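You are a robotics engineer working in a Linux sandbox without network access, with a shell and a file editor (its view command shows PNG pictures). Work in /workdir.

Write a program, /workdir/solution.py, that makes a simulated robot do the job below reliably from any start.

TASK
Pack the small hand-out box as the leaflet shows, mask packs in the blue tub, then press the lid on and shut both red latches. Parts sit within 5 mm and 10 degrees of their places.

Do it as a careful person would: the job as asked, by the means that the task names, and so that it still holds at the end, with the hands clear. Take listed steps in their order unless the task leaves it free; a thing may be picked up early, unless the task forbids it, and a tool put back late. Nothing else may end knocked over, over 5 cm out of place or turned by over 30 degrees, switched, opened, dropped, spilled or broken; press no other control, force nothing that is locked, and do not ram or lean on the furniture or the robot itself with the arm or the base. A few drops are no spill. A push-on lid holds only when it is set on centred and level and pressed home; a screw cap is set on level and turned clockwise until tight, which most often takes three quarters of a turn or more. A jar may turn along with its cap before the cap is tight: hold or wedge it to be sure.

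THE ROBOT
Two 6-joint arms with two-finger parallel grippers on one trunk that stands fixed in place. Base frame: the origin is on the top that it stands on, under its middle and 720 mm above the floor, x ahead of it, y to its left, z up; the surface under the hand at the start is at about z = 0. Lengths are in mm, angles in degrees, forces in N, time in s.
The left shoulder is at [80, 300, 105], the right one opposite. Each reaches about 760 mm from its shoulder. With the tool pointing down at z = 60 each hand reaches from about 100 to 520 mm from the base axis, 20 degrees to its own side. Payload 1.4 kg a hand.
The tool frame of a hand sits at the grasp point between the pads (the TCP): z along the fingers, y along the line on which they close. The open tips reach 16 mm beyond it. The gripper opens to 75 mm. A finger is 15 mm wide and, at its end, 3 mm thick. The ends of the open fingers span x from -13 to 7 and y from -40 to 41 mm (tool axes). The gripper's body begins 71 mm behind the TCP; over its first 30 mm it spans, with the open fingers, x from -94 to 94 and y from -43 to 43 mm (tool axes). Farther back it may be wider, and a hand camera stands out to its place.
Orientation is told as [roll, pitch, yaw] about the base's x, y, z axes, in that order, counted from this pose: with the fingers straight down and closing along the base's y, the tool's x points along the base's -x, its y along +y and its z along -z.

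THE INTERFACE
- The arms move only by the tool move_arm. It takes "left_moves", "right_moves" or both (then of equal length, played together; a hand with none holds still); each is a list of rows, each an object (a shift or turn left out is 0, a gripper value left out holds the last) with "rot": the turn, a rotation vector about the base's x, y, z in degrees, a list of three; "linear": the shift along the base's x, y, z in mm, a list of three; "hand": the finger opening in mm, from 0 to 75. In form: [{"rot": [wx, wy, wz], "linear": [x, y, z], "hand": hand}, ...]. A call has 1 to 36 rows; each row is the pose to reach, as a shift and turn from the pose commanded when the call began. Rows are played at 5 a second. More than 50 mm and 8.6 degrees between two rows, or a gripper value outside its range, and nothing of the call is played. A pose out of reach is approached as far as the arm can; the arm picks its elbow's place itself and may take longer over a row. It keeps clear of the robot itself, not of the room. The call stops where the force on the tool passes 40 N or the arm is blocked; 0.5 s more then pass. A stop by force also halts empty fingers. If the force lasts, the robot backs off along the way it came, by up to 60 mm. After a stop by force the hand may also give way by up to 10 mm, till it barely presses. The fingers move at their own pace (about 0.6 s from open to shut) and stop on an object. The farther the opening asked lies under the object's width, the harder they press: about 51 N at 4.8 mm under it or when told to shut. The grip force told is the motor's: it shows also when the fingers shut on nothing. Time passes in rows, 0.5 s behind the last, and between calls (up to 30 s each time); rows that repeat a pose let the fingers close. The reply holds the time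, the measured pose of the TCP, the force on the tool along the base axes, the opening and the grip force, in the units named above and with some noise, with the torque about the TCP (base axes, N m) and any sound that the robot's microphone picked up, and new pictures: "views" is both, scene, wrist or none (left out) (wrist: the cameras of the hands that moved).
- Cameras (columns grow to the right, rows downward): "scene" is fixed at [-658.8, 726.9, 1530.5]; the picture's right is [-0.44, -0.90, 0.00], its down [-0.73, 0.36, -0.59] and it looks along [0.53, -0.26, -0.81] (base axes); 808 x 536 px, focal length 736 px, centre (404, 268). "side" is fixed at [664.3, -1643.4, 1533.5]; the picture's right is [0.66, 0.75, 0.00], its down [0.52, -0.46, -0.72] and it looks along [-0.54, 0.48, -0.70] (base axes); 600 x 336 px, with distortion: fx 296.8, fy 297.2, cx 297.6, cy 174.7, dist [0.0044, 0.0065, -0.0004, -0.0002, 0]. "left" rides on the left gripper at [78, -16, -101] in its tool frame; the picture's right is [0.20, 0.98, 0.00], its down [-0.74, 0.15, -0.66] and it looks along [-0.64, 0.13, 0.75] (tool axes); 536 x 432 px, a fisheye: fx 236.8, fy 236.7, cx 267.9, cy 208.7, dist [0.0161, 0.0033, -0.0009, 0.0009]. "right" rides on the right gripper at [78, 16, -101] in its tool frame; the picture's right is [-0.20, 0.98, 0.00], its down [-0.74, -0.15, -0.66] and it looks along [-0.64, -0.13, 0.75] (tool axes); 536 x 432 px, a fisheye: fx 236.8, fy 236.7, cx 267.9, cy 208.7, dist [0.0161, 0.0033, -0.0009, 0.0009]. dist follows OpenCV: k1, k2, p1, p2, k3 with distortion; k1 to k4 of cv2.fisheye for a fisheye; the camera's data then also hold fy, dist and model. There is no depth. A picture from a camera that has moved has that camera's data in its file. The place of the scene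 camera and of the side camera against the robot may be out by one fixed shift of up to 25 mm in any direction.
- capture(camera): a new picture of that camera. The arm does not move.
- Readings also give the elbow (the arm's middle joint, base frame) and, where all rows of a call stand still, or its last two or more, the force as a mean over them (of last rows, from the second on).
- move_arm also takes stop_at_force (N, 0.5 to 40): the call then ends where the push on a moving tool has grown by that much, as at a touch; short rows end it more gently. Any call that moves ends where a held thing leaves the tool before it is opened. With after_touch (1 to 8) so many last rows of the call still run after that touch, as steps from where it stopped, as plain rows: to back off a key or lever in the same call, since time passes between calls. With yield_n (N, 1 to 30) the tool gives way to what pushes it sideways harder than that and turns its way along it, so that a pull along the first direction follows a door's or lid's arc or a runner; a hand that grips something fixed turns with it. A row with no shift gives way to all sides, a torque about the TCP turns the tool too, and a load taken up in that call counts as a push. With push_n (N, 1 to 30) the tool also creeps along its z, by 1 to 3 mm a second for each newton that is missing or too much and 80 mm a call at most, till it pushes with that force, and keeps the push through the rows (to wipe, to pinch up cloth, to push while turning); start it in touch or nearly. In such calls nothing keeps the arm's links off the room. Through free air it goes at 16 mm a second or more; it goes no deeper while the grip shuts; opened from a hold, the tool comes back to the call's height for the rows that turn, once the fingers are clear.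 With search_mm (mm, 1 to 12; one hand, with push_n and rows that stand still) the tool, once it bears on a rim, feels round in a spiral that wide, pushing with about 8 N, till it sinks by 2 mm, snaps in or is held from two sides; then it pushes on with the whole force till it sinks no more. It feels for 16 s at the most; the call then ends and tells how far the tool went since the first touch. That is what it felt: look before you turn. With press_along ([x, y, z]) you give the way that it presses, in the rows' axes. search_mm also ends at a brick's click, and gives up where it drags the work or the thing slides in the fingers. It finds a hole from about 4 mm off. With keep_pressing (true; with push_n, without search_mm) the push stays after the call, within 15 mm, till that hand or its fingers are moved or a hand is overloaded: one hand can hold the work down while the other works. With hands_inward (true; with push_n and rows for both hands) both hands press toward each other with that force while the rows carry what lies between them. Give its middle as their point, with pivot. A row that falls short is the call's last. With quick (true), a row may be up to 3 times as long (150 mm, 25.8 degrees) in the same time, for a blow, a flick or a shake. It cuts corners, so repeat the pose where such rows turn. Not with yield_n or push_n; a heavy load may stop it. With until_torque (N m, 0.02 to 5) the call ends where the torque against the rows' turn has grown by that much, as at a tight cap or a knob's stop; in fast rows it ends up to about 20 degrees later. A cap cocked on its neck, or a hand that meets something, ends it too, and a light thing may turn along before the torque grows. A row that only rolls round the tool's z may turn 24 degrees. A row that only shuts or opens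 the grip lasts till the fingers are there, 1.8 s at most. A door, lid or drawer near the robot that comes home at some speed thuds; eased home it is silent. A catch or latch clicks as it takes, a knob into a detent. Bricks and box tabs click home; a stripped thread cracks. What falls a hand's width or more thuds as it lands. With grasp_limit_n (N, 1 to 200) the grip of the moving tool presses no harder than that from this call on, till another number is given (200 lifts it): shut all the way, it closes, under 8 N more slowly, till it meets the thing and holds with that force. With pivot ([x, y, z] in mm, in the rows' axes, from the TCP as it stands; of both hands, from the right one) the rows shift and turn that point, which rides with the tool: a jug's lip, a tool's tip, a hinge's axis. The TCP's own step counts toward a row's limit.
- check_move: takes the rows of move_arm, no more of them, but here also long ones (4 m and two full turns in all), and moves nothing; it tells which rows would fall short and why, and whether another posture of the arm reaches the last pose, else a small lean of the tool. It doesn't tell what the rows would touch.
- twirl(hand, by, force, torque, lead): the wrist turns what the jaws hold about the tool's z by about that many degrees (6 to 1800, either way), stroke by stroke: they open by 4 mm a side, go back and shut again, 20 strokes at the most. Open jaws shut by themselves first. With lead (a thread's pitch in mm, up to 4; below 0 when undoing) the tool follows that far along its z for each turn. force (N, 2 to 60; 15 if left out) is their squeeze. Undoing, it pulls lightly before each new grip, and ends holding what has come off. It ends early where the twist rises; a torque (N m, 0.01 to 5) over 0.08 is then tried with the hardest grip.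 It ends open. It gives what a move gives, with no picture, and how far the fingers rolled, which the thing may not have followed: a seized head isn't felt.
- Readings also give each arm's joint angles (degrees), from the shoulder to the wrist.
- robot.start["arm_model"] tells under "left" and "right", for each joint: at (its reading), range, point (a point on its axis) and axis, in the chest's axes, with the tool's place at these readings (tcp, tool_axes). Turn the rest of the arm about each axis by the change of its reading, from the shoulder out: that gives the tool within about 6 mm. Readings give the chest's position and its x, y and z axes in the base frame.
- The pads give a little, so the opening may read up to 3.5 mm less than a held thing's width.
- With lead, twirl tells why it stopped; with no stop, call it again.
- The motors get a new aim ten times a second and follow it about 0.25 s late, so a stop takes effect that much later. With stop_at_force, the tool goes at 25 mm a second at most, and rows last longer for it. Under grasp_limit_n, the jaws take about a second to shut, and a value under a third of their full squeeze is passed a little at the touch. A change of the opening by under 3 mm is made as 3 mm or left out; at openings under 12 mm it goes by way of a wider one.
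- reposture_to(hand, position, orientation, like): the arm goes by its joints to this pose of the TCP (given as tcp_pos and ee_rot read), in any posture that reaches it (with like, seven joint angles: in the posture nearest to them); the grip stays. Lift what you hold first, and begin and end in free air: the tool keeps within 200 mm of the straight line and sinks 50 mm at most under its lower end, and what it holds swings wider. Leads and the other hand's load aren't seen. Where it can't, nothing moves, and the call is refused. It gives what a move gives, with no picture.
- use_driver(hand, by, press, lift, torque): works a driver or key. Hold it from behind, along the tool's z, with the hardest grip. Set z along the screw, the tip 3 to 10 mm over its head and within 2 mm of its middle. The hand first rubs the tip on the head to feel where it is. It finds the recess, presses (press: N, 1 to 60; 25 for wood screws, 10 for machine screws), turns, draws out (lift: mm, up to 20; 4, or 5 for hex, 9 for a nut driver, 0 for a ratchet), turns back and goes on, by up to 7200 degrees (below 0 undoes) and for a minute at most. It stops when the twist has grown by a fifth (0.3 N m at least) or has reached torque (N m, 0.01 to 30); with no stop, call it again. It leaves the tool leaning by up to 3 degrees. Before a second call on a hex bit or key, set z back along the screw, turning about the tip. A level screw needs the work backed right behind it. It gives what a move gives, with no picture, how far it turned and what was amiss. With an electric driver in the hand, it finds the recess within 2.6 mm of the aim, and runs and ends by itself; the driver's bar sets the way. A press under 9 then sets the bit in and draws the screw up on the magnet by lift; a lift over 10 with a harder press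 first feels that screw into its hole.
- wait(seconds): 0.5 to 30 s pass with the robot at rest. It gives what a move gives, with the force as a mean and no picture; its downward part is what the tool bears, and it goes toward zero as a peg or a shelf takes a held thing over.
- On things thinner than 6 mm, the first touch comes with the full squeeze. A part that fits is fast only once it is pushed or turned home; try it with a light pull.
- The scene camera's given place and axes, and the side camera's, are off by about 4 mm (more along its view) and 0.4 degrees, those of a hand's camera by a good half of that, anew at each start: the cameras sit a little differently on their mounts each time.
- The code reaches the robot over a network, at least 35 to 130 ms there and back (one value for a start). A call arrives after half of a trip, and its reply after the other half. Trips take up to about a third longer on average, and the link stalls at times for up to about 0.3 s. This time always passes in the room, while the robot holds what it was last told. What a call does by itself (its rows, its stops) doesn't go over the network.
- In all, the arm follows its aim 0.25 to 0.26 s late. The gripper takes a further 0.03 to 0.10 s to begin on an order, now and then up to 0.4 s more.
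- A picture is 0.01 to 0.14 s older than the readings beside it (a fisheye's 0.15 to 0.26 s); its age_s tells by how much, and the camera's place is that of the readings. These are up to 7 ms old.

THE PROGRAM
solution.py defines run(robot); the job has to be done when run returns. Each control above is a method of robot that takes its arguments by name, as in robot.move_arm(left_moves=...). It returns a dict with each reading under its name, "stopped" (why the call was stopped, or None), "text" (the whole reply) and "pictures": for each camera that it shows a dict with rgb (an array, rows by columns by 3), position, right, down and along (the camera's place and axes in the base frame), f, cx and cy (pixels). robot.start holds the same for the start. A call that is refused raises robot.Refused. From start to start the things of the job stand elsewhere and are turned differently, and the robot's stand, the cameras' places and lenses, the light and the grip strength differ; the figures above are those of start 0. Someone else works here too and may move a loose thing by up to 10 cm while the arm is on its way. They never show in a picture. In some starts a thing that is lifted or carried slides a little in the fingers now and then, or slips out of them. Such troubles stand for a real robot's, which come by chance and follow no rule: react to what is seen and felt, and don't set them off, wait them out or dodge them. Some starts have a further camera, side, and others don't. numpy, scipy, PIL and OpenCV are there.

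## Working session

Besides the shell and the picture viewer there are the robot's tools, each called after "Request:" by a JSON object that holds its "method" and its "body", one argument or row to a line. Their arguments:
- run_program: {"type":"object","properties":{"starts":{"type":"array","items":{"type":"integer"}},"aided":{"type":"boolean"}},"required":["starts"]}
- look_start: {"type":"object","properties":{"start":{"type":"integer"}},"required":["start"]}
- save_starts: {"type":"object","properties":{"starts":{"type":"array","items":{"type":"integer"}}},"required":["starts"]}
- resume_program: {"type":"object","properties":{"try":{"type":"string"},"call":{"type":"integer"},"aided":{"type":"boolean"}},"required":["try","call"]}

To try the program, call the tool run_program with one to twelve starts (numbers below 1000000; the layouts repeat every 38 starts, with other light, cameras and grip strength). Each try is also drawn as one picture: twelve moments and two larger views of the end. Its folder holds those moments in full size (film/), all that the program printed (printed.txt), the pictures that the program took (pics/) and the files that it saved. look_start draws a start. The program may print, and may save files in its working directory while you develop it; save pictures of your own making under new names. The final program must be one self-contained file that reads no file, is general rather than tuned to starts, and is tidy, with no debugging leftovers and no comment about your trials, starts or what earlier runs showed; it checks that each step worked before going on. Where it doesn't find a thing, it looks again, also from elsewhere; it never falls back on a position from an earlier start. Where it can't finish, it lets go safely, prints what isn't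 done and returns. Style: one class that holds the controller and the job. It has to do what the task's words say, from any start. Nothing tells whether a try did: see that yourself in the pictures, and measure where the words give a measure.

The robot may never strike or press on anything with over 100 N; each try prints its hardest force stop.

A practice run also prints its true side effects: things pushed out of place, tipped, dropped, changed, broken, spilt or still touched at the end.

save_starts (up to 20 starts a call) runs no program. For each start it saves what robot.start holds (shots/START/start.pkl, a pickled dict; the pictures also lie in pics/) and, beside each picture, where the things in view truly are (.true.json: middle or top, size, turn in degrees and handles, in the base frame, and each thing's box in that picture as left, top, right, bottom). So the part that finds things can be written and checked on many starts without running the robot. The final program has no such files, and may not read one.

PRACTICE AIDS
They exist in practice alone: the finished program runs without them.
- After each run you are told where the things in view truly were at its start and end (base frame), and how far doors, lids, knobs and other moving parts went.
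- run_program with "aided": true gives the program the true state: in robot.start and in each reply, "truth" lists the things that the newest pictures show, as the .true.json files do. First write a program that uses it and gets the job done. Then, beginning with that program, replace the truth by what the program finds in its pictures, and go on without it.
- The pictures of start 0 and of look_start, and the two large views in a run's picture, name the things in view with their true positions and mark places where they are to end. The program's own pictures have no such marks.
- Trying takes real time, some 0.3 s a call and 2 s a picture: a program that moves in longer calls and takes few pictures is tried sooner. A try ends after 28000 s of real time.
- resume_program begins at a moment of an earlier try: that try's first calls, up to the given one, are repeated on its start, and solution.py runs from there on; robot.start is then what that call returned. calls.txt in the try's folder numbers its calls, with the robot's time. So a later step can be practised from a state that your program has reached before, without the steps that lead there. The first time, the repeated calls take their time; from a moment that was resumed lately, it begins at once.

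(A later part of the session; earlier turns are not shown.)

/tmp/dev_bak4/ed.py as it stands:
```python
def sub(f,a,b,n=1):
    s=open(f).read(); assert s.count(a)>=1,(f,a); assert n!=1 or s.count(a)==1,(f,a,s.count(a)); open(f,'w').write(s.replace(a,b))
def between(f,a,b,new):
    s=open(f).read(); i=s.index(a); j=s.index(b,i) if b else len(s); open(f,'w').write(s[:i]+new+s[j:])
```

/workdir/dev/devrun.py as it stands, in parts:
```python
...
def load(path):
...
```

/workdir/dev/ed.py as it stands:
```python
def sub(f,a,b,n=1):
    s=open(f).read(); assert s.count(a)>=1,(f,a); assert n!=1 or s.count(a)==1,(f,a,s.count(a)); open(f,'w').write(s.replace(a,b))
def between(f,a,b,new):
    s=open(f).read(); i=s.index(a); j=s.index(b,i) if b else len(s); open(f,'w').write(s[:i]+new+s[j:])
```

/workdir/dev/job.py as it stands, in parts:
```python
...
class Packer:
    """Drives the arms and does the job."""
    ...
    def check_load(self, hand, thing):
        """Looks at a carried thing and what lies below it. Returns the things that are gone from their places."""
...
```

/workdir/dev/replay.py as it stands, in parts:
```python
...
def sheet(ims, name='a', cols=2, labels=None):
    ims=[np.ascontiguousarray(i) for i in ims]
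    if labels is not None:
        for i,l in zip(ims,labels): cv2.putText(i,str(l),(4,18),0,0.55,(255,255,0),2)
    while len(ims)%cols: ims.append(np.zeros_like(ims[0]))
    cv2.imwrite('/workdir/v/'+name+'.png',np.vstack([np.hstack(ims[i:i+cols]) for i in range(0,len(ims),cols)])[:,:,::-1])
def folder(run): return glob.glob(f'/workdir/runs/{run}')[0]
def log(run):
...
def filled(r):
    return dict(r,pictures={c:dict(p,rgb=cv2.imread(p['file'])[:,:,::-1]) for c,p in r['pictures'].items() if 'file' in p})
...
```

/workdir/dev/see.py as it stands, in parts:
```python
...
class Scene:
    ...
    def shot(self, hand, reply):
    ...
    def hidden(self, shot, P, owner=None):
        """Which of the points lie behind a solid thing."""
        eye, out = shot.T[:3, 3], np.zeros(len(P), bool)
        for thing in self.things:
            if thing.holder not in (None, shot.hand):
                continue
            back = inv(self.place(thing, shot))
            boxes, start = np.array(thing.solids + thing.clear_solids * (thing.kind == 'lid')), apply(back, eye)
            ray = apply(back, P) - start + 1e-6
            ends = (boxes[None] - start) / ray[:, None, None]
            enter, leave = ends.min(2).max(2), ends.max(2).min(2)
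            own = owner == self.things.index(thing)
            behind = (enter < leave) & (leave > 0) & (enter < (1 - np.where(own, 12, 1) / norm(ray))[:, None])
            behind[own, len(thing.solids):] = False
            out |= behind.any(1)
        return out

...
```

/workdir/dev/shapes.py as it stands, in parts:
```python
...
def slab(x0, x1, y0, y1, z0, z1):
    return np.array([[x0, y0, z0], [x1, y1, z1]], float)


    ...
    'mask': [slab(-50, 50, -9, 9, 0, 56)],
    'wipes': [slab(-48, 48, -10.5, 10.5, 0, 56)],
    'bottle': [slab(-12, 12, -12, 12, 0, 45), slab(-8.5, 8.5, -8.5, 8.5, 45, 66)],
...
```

View /workdir/v/a.png

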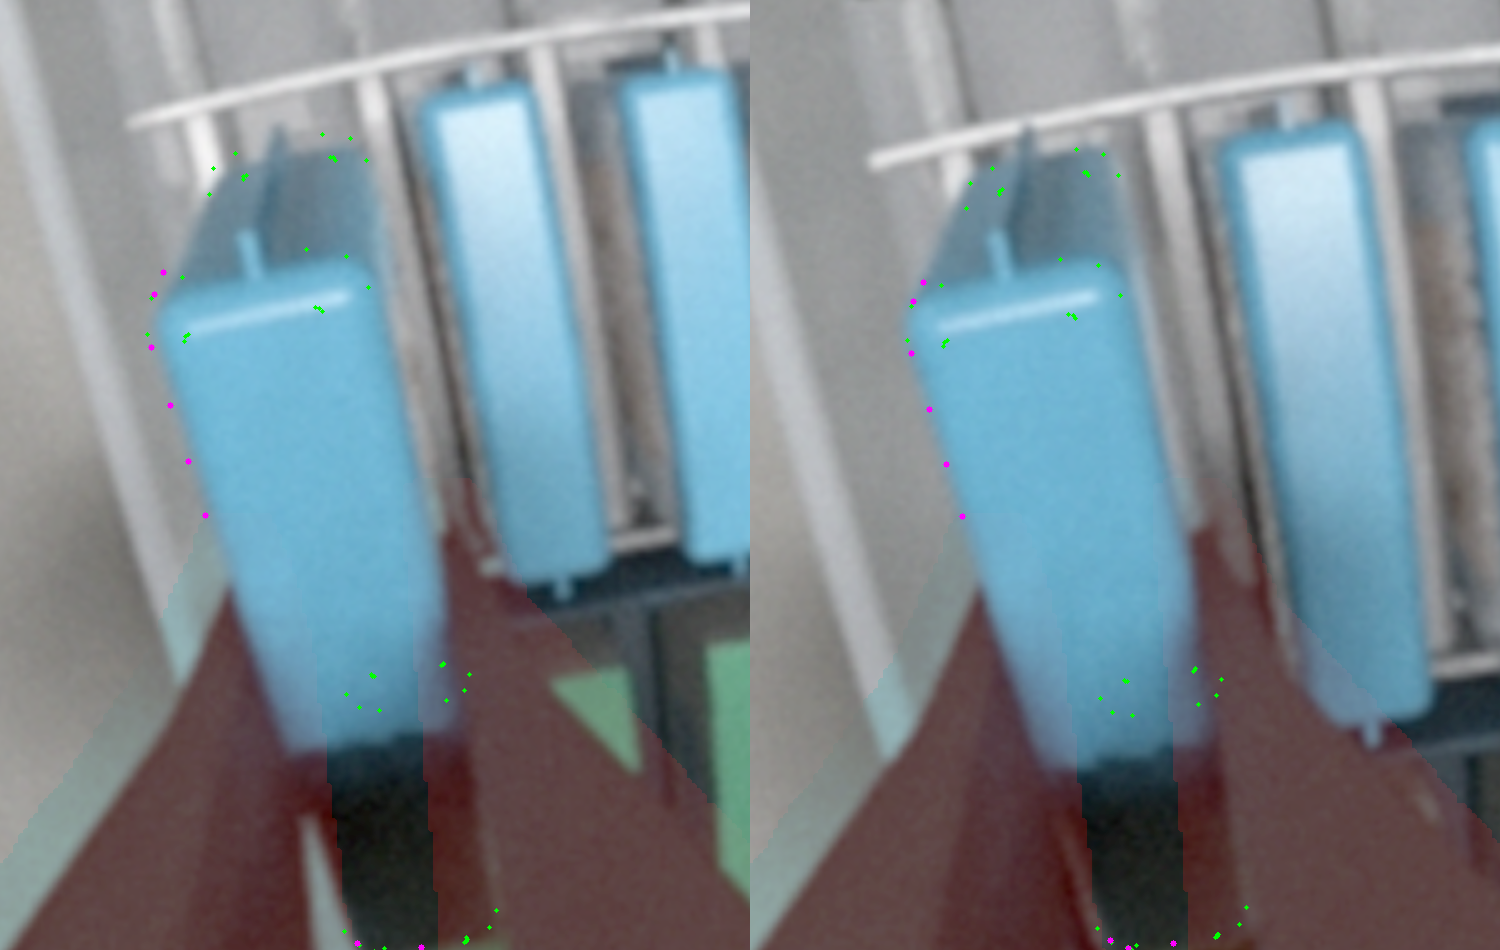

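```bash
cd /workdir/dev; grep ERR /workdir/runs/022_start3/notes.txt | grep -E "wipes|mask" | cut -c1-150; python3 - <<'E'
from ed import *
sub('see.py',"""            if thing.holder not in (None, shot.hand):
                continue
            back = inv""","""            if thing.holder not in (None, shot.hand):
                continue
            back = inv""")
sub('see.py',"behind[own, len(thing.solids):] = False","behind[own, len(thing.solids) * (len(thing.solids) > 2):] = False")
E
cat > t29.py <<'E'
from replay import *
run=sys.argv[1]; L=log(run)
for n in L:
    if not L[n][2]['pictures'] or not os.path.exists(folder(run)+'/snap/%03d.pkl'%n): continue
    st=load(folder(run)+'/snap/%03d.pkl'%n)
    held=[t for t in st['scene'].things if t.holder and t.kind in sys.argv[2]]
    if not held: continue
    job=Packer.__new__(Packer); r=filled(L[n][2])
    class R(Logged):
        def __init__(s): s.calls=n
        def write(s,*w):
            if 'ERR' in w[0] or 'in hand' in str(w): print(n,*w)
    import cv2; cv2.imwrite=lambda *a:None
    job.__dict__.update(st,robot=R(),reply=r)
    job.check_load(held[0].holder,held[0])
E
python3 t29.py 022_start3 wipes | cut -c1-150
```

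```text
      ERR mask [-2.5 -0.7  2.2] 0.9 tilt 2 3 box [ 7.3 -3.4 -0.2] eye [-0.6 -0.1  0.8]
      ERR mask [-2.2 -0.9  1.9] 0.2 tilt 1 1 box [ 7.2 -2.8 -0.2] eye [-0.6 -0.1  0.8]
      ERR mask [-2.3 -0.3  1.7] 0.4 tilt 2 0 box [ 7.2 -3.2 -0.1] eye [-0.6 -0.1  0.8]
      ERR mask [-0.6  0.1  0.8] 0.0 tilt 1 1 box [ 7.4 -3.5 -0.4] eye [-0.6 -0.1  0.8]
      ERR mask [-1.2  0.   1.2] 0.3 tilt 1 1 box [ 7.7 -3.7 -0.4] eye [-0.6 -0.1  0.8]
      ERR mask [-1.3  0.2  0.6] -0.2 tilt 1 0 box [ 7.9 -3.9 -0.2] eye [-0.6 -0.1  0.8]
      ERR mask [-1.2  0.1  1.2] 0.6 tilt 2 1 box [ 7.8 -3.  -0.3] eye [-0.6 -0.1  0.8]
      ERR mask [-1.5 -0.2  1.8] -0.1 tilt 1 0 box [ 7.9 -3.1 -0.2] eye [-0.6 -0.1  0.8]
      ERR mask [-2.5 -0.2  1.5] 0.8 tilt 2 0 box [ 8.4 -3.3 -0.3] eye [-0.6 -0.1  0.8]
      ERR mask [-0.8  0.3  0. ] -0.3 tilt 1 1 box [ 7.1 -2.4 -0.1] eye [-0.4 -0.1  0.9]
      ERR mask [-0.7  0.1 -0.9] 0.1 tilt 2 1 box [ 7.5 -2.4 -0.1] eye [-0.4 -0.1  0.9]
      ERR mask [-2.  -0.6  1.6] -0.2 tilt 2 1 box [ 8.3 -1.7 -0.1] eye [-0.4 -0.1  0.9]
      ERR mask [2.1 0.9 0.1] -0.5 tilt 1 1 box [ 5.2 -1.2 -0.5] eye [-0.7 -0.1  0.7]
      ERR mask [2.1 1.  0.3] -0.7 tilt 1 1 box [ 5.2 -1.2 -0.5] eye [-0.7 -0.1  0.7]
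      ERR mask [1.  0.6 0.2] -0.7 tilt 1 0 box [ 5.9 -0.6 -0.2] eye [-0.7 -0.1  0.7]
      ERR wipes [1.1 0.9 1.4] 0.1 tilt 1 1 box [ 6.8 -1.5 -0.3] eye [ 0.6 -0.1  0.8]
      ERR wipes [0.9 0.8 0.9] -0.3 tilt 11 12 box [ 6.8 -1.6 -0.3] eye [ 0.5 -0.1  0.9]
      ERR wipes [1.1 1.1 1.3] -0.5 tilt 1 0 box [ 6.5 -1.2 -0.3] eye [ 0.6 -0.1  0.8]
      ERR wipes [-6.8  1.2 10.5] 0.6 tilt 23 2 box [ 6.1 -1.2 -0.2] eye [ 0.6 -0.1  0.8]
      ERR wipes [-6.3  3.3 11.2] 0.7 tilt 22 1 box [ 5.8 -1.4 -0.1] eye [ 0.6 -0.2  0.8]
      ERR wipes [-8.7  3.2 12.7] -0.0 tilt 30 2 box [ 6.3 -1.2 -0.2] eye [ 0.6 -0.2  0.8]
      ERR wipes [ 3.9  0.3 -1.6] -0.4 tilt 48 1 box [ 6.9 -1.4 -0.6] eye [-0.7 -0.1  0.7]
      ERR wipes [ 3.8  2.2 -3.1] 3.3 tilt 53 6 box [ 6.4 -1.7 -0.3] eye [-0.6 -0.3  0.7]
      ERR wipes [ 2.9  2.  -2.9] 1.0 tilt 49 1 box [ 6.3 -1.7 -0.3] eye [-0.6 -0.4  0.7]
      ERR wipes [ 0.5  1.7 -0.9] 0.4 tilt 4 3 box [ 7.  -1.4 -0.6] eye [ 0.6 -0.1  0.8]
      ERR wipes [-0.7  2.2 -1.1] -0.4 tilt 12 11 box [ 6.9 -1.6 -0.5] eye [ 0.7 -0.1  0.7]
      ERR wipes [-1.1  1.8 -1.1] 0.7 tilt 0 2 box [ 6.1 -1.7 -0.3] eye [ 0.5 -0.1  0.9]
      ERR wipes [-0.3  0.8 -0.4] 0.8 tilt 2 2 box [ 6.  -2.8 -0.2] eye [ 0.6 -0.1  0.8]
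      ERR wipes [ 0.1  0.9 -1. ] 0.3 tilt 10 11 box [ 6.3 -2.7 -0.3] eye [ 0.8 -0.1  0.6]
      ERR wipes [ 0.9  1.4 -1.1] -0.0 tilt 1 1 box [ 6.8 -2.2 -0.1] eye [ 0.6 -0.1  0.8]
      ERR wipes [-0.2  1.6 -0.7] -0.3 tilt 1 1 box [ 6.3 -1.3 -0.3] eye [ 0.7 -0.1  0.7]
      ERR wipes [-0.4  0.7  1. ] 0.5 tilt 9 10 box [ 7.6 -1.  -0.2] eye [ 0.6 -0.1  0.8]
      ERR wipes [0.9 1.1 0.9] -0.4 tilt 2 1 box [ 8.1 -0.8 -0.2] eye [ 0.7 -0.1  0.7]
      ERR wipes [ 8.9 -0.5  3.5] -0.8 tilt 27 6 box [ 8.4 -1.4 -0.1] eye [-0.5 -0.1  0.8]
      ERR wipes [ 2.6 -0.3 -1.7] -0.2 tilt 2 4 box [ 6.3 -0.4 -0.2] eye [-0.4 -0.1  0.9]
      ERR wipes [ 2.4  1.2 -0.1] -0.2 tilt 24 26 box [ 5.9 -0.7 -0.3] eye [-0.7 -0.   0.7]
      ERR wipes [ 1.6  0.1 -0.8] 0.4 tilt 0 1 box [ 8.2 -2.2 -0.2] eye [-0.5 -0.1  0.8]
      ERR wipes [1.2 1.  0.6] 0.6 tilt 9 10 box [ 8.2 -2.1 -0.2] eye [-0.7 -0.1  0.7]
      ERR wipes [ 1.3  1.5 -1. ] -0.4 tilt 8 6 box [ 8.2 -2.5 -0.5] eye [-0.7 -0.1  0.7]
      ERR wipes [ 0.4  0.8 -1.3] 0.0 tilt 9 7 box [ 7.9 -2.9 -0.5] eye [-0.9 -0.1  0.4]
      ERR wipes [-0.4  1.8 -1. ] 0.4 tilt 2 2 box [ 7.6 -3.3 -0.6] eye [-0.8 -0.1  0.6]
119       ERR wipes [0.9 1.  1.4] 0.1 tilt 1 1 box [ 7.  -1.7 -0.2] eye [ 0.6 -0.1  0.8]
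119 119 366    in hand [-0.4 -0.3 -0.4  0.4 -0.5  0.1] 20.4 
120       ERR wipes [ 0.5  1.8 -0.5] -0.9 tilt 11 12 box [ 6.8 -1.7 -0.3] eye [ 0.5 -0.1  0.9]
120 120 370    in hand [-0.5 -1.6  1.   1.3 -0.2  0.6] 20.4 
126       ERR wipes [-0.   2.4  0.6] -1.1 tilt 2 0 box [ 6.7 -1.7 -0.3] eye [ 0.6 -0.1  0.8]
126 126 384    in hand [-1.7 -1.9  0.7  1.3 -0.9  0.5] 20.4 
134       ERR wipes [-1.2  2.4  2.6] 0.8 tilt 2 2 box [ 6.1 -1.2 -0.3] eye [ 0.5 -0.1  0.8]
134 134 408    in hand [-3.6 -2.   2.1  1.2 -1.4 -0.7] 20.6 SLID
135       ERR wipes [-5.4  3.3 10.6] 0.5 tilt 20 1 box [ 5.9 -1.2 -0.2] eye [ 0.6 -0.2  0.8]
135 135 412    in hand [ 2.3 -0.9  0.7  0.8  2.   0.2] 20.6 
136       ERR wipes [-6.3  3.3 10.1] 0.4 tilt 21 2 box [ 6.4 -1.2 -0.2] eye [ 0.6 -0.2  0.8]
136 136 415    in hand [ 1.  -0.4  0.6  0.5  1.2  0.1] 20.6 
149       ERR wipes [-7.   1.1  0.9] -0.4 tilt 2 1 box [ 6.6 -1.7 -0.4] eye [-0.6 -0.1  0.8]
149 149 451    in hand [-2.3  1.4  0.  -1.2 -1.1 -0.1] 20.4 
150       ERR wipes [ 3.2  3.7 -1.5] 1.6 tilt 53 6 box [ 6.5 -1.5 -0.5] eye [-0.6 -0.4  0.7]
150 150 454    in hand [ 0.   2.4 -1.2 -2.  -0.3 -0.6] 20.4 
151       ERR wipes [ 2.5  2.4 -2.7] 0.8 tilt 49 1 box [ 6.2 -1.7 -0.3] eye [-0.6 -0.4  0.7]
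151 151 458    in hand [ 0.2  0.9 -0.7 -0.7 -0.2 -0.6] 20.4 
164       ERR wipes [-1.9  2.4 -0.4] 1.0 tilt 7 3 box [ 6.2 -1.6 -0.4] eye [ 0.6 -0.2  0.8]
164 164 501    in hand [-4.6 -2.3  0.1  1.9 -3.7 -0.4] 20.4 
165       ERR wipes [-0.7  2.7 -1.6] -0.5 tilt 11 11 box [ 6.9 -1.5 -0.5] eye [ 0.7 -0.1  0.7]
165 165 504    in hand [-1.  -0.6  1.1  0.6 -0.4  0.2] 20.4 
170       ERR wipes [-1.6  2.7 -2.1] 0.7 tilt 2 2 box [ 6.8 -1.7 -0.5] eye [ 0.5 -0.1  0.9]
170 170 516    in hand [-1.1 -1.6  0.3  1.4 -1.1 -0.2] 20.4 
178       ERR wipes [-0.3  0.9 -0. ] 0.6 tilt 2 2 box [ 6.1 -2.6 -0.3] eye [ 0.6 -0.1  0.8]
178 178 538    in hand [-0.  -0.1  0.2  0.2 -0.   0.3] 20.6 
179       ERR wipes [-0.   1.1 -0.2] -0.0 tilt 11 11 box [ 6.8 -2.7 -0.3] eye [ 0.8 -0.1  0.6]
179 179 542    in hand [ 0.6 -0.7 -0.3  0.7  0.5  0.1] 20.6 
184       ERR wipes [ 0.5  2.1 -0. ] -0.6 tilt 1 1 box [ 7.2 -2.4 -0.2] eye [ 0.6 -0.1  0.8]
184 184 554    in hand [-1.1 -1.1 -1.4  0.9 -1.3  0.6] 20.4 
192       ERR wipes [ 0.2  1.3 -0.6] -0.3 tilt 1 1 box [ 7.3 -1.6 -0.2] eye [ 0.7 -0.1  0.7]
192 192 579    in hand [-1.3  0.3  0.4  0.  -0.7  0.4] 20.4 
193       ERR wipes [-0.3  1.3  2. ] -0.3 tilt 9 10 box [ 7.5 -1.3 -0.2] eye [ 0.6 -0.1  0.8]
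193 193 582    in hand [-0.4 -0.8 -1.2  0.7 -0.7  0.7] 20.4 
198       ERR wipes [0.9 1.6 1.2] -0.7 tilt 2 1 box [ 9.1 -0.6 -0.1] eye [ 0.7 -0.1  0.7]
198 198 595    in hand [ 0.5 -1.  -0.7  0.8 -0.7  0.2] 20.4 
208       ERR wipes [ 3.3 -0.   5.5] -0.6 tilt 11 6 box [ 8.2 -1.3  0.1] eye [-0.5 -0.1  0.9]
208 208 627    in hand [-5.   1.2  1.4 -0.7 -6.9  0.5] 20.6 SLID
209       ERR wipes [ 8.7 -1.2  3.7] -0.3 tilt 22 4 box [ 7.5 -1.   0. ] eye [-0.5 -0.1  0.9]
209 209 630    in hand [ 1.4  0.5 -1.5 -0.5  1.7 -0.2] 20.6 
210       ERR wipes [ 4.6  2.  -2.4] -0.4 tilt 26 26 box [ 6.  -0.7 -0.3] eye [-0.7 -0.   0.7]
210 210 635    in hand [-2.4  1.4  5.9 -1.2 -3.  -0.2] 20.4 SLID
223       ERR wipes [ 1.5  1.4 -1.2] -0.1 tilt 2 1 box [ 6.8 -1.7 -0.3] eye [-0.5 -0.1  0.8]
223 223 671    in hand [-0.3  1.8  1.8 -1.9 -0.9 -0.1] 20.4 
224       ERR wipes [ 2.8  2.1 -0.4] 0.4 tilt 10 10 box [ 8.2 -2.2 -0.2] eye [-0.7 -0.1  0.7]
224 224 674    in hand [-0.6  2.3  0.1 -1.8 -0.2  0.5] 20.4 
230       ERR wipes [ 2.1  2.3 -3.3] -0.2 tilt 4 6 box [ 8.2 -2.5 -0.5] eye [-0.7 -0.1  0.7]
230 230 686    in hand [10.7  2.2 -2.1 -1.7 10.1  0.5] 20.4 SLID
231       ERR wipes [ 0.7  1.1 -1.4] 0.2 tilt 9 7 box [ 8.  -2.9 -0.5] eye [-0.9 -0.1  0.4]
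231 231 689    in hand [ 1.9  0.6  0.3 -0.4  1.   0.1] 20.4 
239       ERR wipes [-0.4  1.7 -1.4] 0.4 tilt 2 2 box [ 7.9 -3.  -0.5] eye [-0.8 -0.1  0.6]
239 239 708    in hand [ 0.4  0.  -0.6 -0.1  1.3 -0.1] 20.4 
```

```bash
cd /workdir/dev; python3 - <<'E'
from ed import *
sub('see.py',"behind[own, len(thing.solids) * (len(thing.solids) > 2):] = False","behind[own, len(thing.solids):] = False")
sub('shapes.py',"'wipes': [slab(-48, 48, -10.5, 10.5, 0, 56)],","'wipes': [slab(-44.5, 44.5, -10.5, 10.5, 0, 56), slab(-50, 50, -0.7, 0.7, 0, 56)],")
E
python3 t29.py 022_start3 wipes | grep ERR | cut -c1-70; awk '$1>=257' /workdir/runs/023_start22/notes.txt | grep -v "stops so far" | cut -c1-190; cat > t30.py <<'E'
from replay import *
L=log('023_start22')
for n in range(268,max(L)+1):
    name,kw,r=L[n]
    print(n,name,[ (k,len(v)) for k,v in kw.items() if 'moves' in k], r['stopped'], np.round(r['left_tcp_pos']), np.round(r['left_joint angles']), np.round(r['right_joint angles']), r['right_elbow'], r['left_elbow'])
E
python3 t30.py
```

```text
119       ERR wipes [1.1 0.9 1.4] 0.1 tilt 1 1 box [ 7.  -1.7 -0.3] ey
120       ERR wipes [1.  0.8 1.3] -0.4 tilt 11 12 box [ 6.8 -1.6 -0.3]
126       ERR wipes [1.  1.1 1.3] -0.4 tilt 1 0 box [ 6.7 -1.7 -0.3] e
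134       ERR wipes [0.  1.7 0.1] 0.4 tilt 2 2 box [ 6.1 -1.3 -0.2] ey
135       ERR wipes [-6.1  3.2 11.1] 0.7 tilt 21 1 box [ 5.9 -1.2 -0.2
136       ERR wipes [-6.5  3.2 10.1] 0.5 tilt 22 2 box [ 6.3 -1.2 -0.2
149       ERR wipes [-6.8  0.2  2.2] -0.5 tilt 2 1 box [ 6.6 -1.7 -0.4
150       ERR wipes [ 3.9  2.2 -2.7] 3.3 tilt 53 6 box [ 6.5 -1.5 -0.5
151       ERR wipes [ 2.9  2.  -2.8] 1.0 tilt 49 1 box [ 6.2 -1.7 -0.3
164       ERR wipes [-1.3  2.1  0.4] 0.7 tilt 7 3 box [ 6.2 -1.6 -0.4]
165       ERR wipes [-0.2  2.1 -1.7] -0.3 tilt 11 11 box [ 6.9 -1.6 -0
170       ERR wipes [-0.2  1.7 -1.4] 0.5 tilt 1 2 box [ 6.7 -1.7 -0.5]
178       ERR wipes [-0.3  0.9 -0.1] 0.6 tilt 2 2 box [ 5.6 -2.5 -0.3]
179       ERR wipes [-0.2  0.9  0.1] 0.1 tilt 12 11 box [ 6.3 -2.7 -0.
184       ERR wipes [ 1.   1.2 -3.6] 0.2 tilt 2 1 box [ 6.9 -2.6 -0.3]
192       ERR wipes [ 0.2  1.4 -0.7] -0.3 tilt 1 1 box [ 6.7 -1.6 -0.2
193       ERR wipes [-0.4  0.8  0.7] 0.5 tilt 10 10 box [ 7.4 -1.2 -0.
198       ERR wipes [ 0.7  1.2 -0.5] -0.1 tilt 0 1 box [ 8.  -0.8 -0.2
208       ERR wipes [ 3.1 -0.5 -2.5] -0.1 tilt 7 6 box [ 8.2 -1.3  0.1
209       ERR wipes [ 8.5 -1.4  4.5] -0.2 tilt 22 4 box [ 7.5 -1.   0.
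210       ERR wipes [ 5.7  1.3 -3.9] -1.1 tilt 26 26 box [ 6.1 -0.5 -0
223       ERR wipes [0.7 0.6 0.3] -0.2 tilt 1 1 box [ 6.8 -1.6 -0.3] e
224       ERR wipes [1.1 1.1 0.7] 0.6 tilt 9 10 box [ 8.1 -2.1 -0.2] e
230       ERR wipes [ 1.8  1.2 -3.5] 0.1 tilt 8 6 box [ 8.2 -2.5 -0.5]
231       ERR wipes [ 0.4  0.8 -1. ] 0.0 tilt 9 7 box [ 8.  -2.8 -0.5]
239       ERR wipes [-0.4  1.7 -1. ] 0.4 tilt 2 2 box [ 7.9 -2.9 -0.5]
      ERR tub [-0.8 -1.9 -0. ] -0.7 tilt 1 3 box [ 3.5 -0.7 -0.4] eye [0.2 0.8 0.6]
      ERR tub [-1.3  0.2 -1.3] -0.8 tilt 5 5 box [ 3.5 -2.3  0.6] eye [0.2 0.8 0.6]
      ERR mask [-2.3  1.2  0.2] 0.2 tilt 2 1 box [ 4.1 -0.6  0.3] eye [-0.6 -0.1  0.8]
      ERR mask [-2.8  0.8  0.6] 0.2 tilt 1 1 box [ 4.1 -0.6  0.3] eye [-0.6 -0.1  0.8]
      ERR mask [-2.7 -0.2  0.6] -0.7 tilt 2 1 box [ 4.1 -0.4  0.2] eye [-0.6 -0.1  0.8]
      ERR mask [-2.9 -0.2 -0.1] -0.7 tilt 1 0 box [ 4.1 -0.5  0.2] eye [-0.6 -0.1  0.8]
      ERR mask [-1.5  0.5 -0.2] 0.1 tilt 1 0 box [ 3.4 -0.4  0.1] eye [-0.5 -0.1  0.9]
      ERR mask [-1.3  0.2 -0.3] -0.5 tilt 1 0 box [ 3.5 -0.5  0.1] eye [-0.5 -0.1  0.9]
      ERR mask [-2.4  0.2  0.2] -0.1 tilt 1 1 box [ 3.8 -0.4  0.4] eye [-0.6 -0.1  0.8]
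      ERR mask [-3.   0.2  1. ] -0.5 tilt 1 0 box [ 3.9 -0.5  0.5] eye [-0.6 -0.1  0.8]
      ERR mask [-1.9  0.4  0. ] 0.1 tilt 3 3 box [ 3.6 -0.2  0.6] eye [-0.6 -0.1  0.8]
      ERR mask [-3.4  1.1 -0.1] 0.0 tilt 1 1 box [ 3.6 -0.3  0.6] eye [-0.6 -0.1  0.8]
      ERR wipes [-0.7 -1.  -0.6] -0.2 tilt 12 11 box [ 4.  -0.1  0.4] eye [-0.8  0.1  0.6]
      ERR wipes [-0.4 -1.3 -0.2] 0.2 tilt 13 12 box [ 4.  -0.3  0.4] eye [-0.8  0.1  0.6]
      ERR wipes [ 0.1 -0.8  1. ] -0.5 tilt 13 11 box [ 3.6 -1.2  0.2] eye [-0.8  0.1  0.6]
      ERR wipes [-0.3 -1.8  0.7] 0.0 tilt 12 11 box [ 3.5 -1.1  0.2] eye [-0.8  0.1  0.6]
      ERR wipes [-0.3 -0.4  0.6] 0.5 tilt 11 11 box [ 3.7 -0.9  0.1] eye [-0.8  0.1  0.6]
      ERR wipes [-0.2 -0.3 -1.3] 0.7 tilt 12 12 box [ 3.6 -0.8  0. ] eye [-0.8  0.1  0.6]
      ERR wipes [-1.1  0.1  0.1] -0.3 tilt 12 11 box [ 3.3 -0.6  0.3] eye [-0.8  0.1  0.6]
      ERR wipes [-0.8 -0.6 -0.5] 0.3 tilt 11 11 box [ 3.4 -0.7  0.4] eye [-0.8  0.1  0.6]
      ERR wipes [-0.2  0.3 -0.7] 0.5 tilt 12 11 box [ 3.2 -0.6 -0. ] eye [-0.8  0.1  0.6]
      ERR wipes [-1.  -1.   1.2] -0.2 tilt 12 11 box [ 3.2 -0.7 -0. ] eye [-0.8  0.1  0.6]
      ERR bottle [70.4 -1.  92.7] 1.2 tilt 1 0 box [ 3.4 -0.7  0.1] eye [-0.7  0.1  0.7]
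      ERR bottle [73.7  0.4 39.5] 0.2 tilt 2 0 box [ 3.5 -0.8  0.2] eye [-0.7  0.1  0.7]
      ERR bottle [-0.9 -0.7  2.7] 10.9 tilt 0 1 box [ 3.9  0.1 -0.1] eye [-0.6  0.1  0.8]
      ERR bottle [-0.7 -0.4  1.4] 10.8 tilt 1 0 box [ 4.   0.2 -0.1] eye [-0.6  0.1  0.8]
      ERR bottle [ 2.6 -0.7 -3.6] 78.0 tilt 1 1 box [ 3.9 -0.3 -0. ] eye [-0.7  0.1  0.7]
      ERR bottle [ 3.1 -0.8 -4.8] 77.9 tilt 0 0 box [ 3.8 -0.4  0. ] eye [-0.7  0.1  0.7]
      ERR bottle [ 3.8 -0.5 -4.5] -4.4 tilt 2 1 box [ 3.7 -0.7  0.1] eye [-0.7  0.1  0.7]
      ERR bottle [ 5.1 -0.4 -3. ] -4.0 tilt 1 1 box [ 3.6 -0.7  0.1] eye [-0.7  0.1  0.7]
      ERR bottle [ 3.6 -0.2 -3.4] -3.9 tilt 1 2 box [ 3.7 -0.8  0.1] eye [-0.7  0.1  0.7]
      ERR bottle [ 4.2 -0.7 -3.4] -3.9 tilt 1 3 box [ 3.5 -1.   0.1] eye [-0.7  0.1  0.7]
      ERR bottle [ 4.2 -0.3 -5.1] -4.8 tilt 1 1 box [ 3.5 -1.   0.1] eye [-0.7  0.1  0.7]
      ERR bottle [ 1.2 -0.9 -1.7] 32.9 tilt 1 1 box [ 3.8 -1.3  0.1] eye [-0.8  0.1  0.6]
      ERR bottle [ 1.8 -0.1 -1. ] 32.9 tilt 1 1 box [ 3.5 -1.3  0.1] eye [-0.8  0.1  0.6]
258 752 look [-0. -0.  0. -0.  0. -0.]  
258 752 rests [-0.5 -0.2 -0.3] 0.4 True ([147], 0.85, 338)
258 752 ==== room right [21.7 -2.6  0.5 -0.2 -0.2 14.4]
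261 772 look [ 0.  0.  0.  0. -0.  0.] li0.86/434 
262 773 look [-0. -0. -0.  0. -0.  0.] li0.86/440 
262 773    over [-0.5  1.5  1.   0.3 -0.2  0.3]
263 776    line [-0.   0.3 -0.6  0.  -0.   0.2]
264 778    at [ 0.5  0.1  1.7  0.   0.1 -0.2]
267 783 dragged [-1.6 -1.5 -0.6 -0.3  0.3 -0.6]
269 786 look [ 0. -0. -0.  0.  0.  0.] li0.87/432 
269 786 ==== latch left [112.4 -73.5]
272 796 stop ['row 1 (row 1: the arm would meet the other arm; short by 16.0 mm and 3.0 degrees)'] [56.  17.2 49.9 -2.   3.2 11.9] [1.2, 5.7, -2.6]
273 797 stop ['row 1 (row 1: the arm would meet the other arm; short by 6.0 mm and 1.0 degrees)'] [ -0.1  -0.3 -29.5   5.    0.6  -0.2] [-1.0, 5.0, -2.9]
274 798 stop ['row 1 (row 1: the arm would meet the other arm; short by 9.0 mm and 2.0 degrees)'] [56.3 17.  50.2 -2.   3.1 11.8] [-0.4, 5.5, -1.3]
275 798 stop ['row 1 (row 1: the arm would meet the other arm; short by 5.0 mm and 1.0 degrees)'] [ -0.4  -0.1 -29.8   4.9   0.8  -0.1] [1.1, 4.3, -1.8]
276 799 stop ['row 1 (row 1: the arm would meet the other arm; short by 10.0 mm and 2.0 degrees)'] [56.3 16.9 50.2 -2.   3.1 11.8] [0.5, 4.6, -1.8]
277 800 stop ['row 1 (row 1: the arm would meet the other arm; short by 6.0 mm and 1.0 degrees)'] [ -0.4  -0.1 -29.8   4.9   0.8  -0.1] [0.3, 4.6, -1.4]
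268 move_arm [('right_moves', 2)] None [161. 426. 229.] [-51. -33.   0. 104.  81.  89.  -5.] [53. 17.  0. 87. 65. 94. 29.] [118.1, -222.9, 357.8] [-18.0, 203.8, 327.0]
269 move_arm [('right_moves', 10)] None [161. 426. 229.] [-51. -33.   0. 104.  81.  89.  -5.] [53. 17.  0. 81. 71. 94. 29.] [118.1, -222.9, 357.8] [-18.0, 203.8, 327.0]
270 move_arm [('right_moves', 13)] None [161. 426. 228.] [-51. -33.   0. 104.  81.  89.  -5.] [-28. -34.   0. 102.  80.  92.  -5.] [-51.7, -240.0, 323.8] [-18.0, 203.8, 327.0]
271 move_arm [('left_moves', 22)] None [137. -66. 165.] [ 92.  28.   0.  66.  84. 114. -30.] [-28. -34.   0. 102.  81.  92.  -5.] [-51.9, -239.0, 323.9] [56.0, 158.1, 339.2]
272 move_arm [('left_moves', 8)] None [112. -74. 160.] [ 96.  29.   0.  65.  84. 115. -31.] [-28. -34.   0. 102.  81.  92.  -5.] [-51.9, -239.0, 323.9] [45.1, 152.0, 336.0]
273 move_arm [('left_moves', 4)] None [113. -74. 160.] [ 96.  29.   0.  65.  84. 115. -31.] [-28. -34.   0. 102.  81.  92.  -5.] [-51.9, -239.0, 323.9] [45.1, 152.0, 336.0]
274 move_arm [('left_moves', 9)] None [113. -74. 160.] [ 96.  29.   0.  65.  84. 115. -31.] [-28. -34.   0. 102.  81.  92.  -5.] [-51.9, -239.0, 323.9] [45.1, 152.0, 336.0]
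275 move_arm [('left_moves', 4)] None [113. -74. 160.] [ 96.  29.   0.  65.  84. 115. -31.] [-28. -34.   0. 102.  81.  92.  -5.] [-51.9, -239.0, 323.9] [45.1, 152.0, 336.0]
276 move_arm [('left_moves', 9)] None [113. -74. 160.] [ 96.  29.   0.  65.  84. 115. -31.] [-28. -34.   0. 102.  81.  92.  -5.] [-51.9, -239.0, 323.9] [45.1, 152.0, 336.0]
277 move_arm [('left_moves', 4)] None [113. -74. 160.] [ 96.  29.   0.  65.  84. 115. -31.] [-28. -34.   0. 102.  81.  92.  -5.] [-51.9, -239.0, 323.9] [45.1, 152.0, 336.0]
278 move_arm [('left_moves', 25)] None [160. 426. 230.] [-50. -31.   0. 103.  83.  91.  -4.] [-28. -34.   0. 102.  81.  92.  -5.] [-51.9, -239.0, 323.9] [-15.2, 209.9, 331.0]
```

```bash
cd /workdir/dev; python3 - <<'E'
from replay import *
ims=[cv2.imread(glob.glob(f'/workdir/shots/{n}/pics/*scene.png')[0])[:,:,::-1] for n in (22,3,12,30)]
sheet(ims)
E
```

```text
(no output)
```

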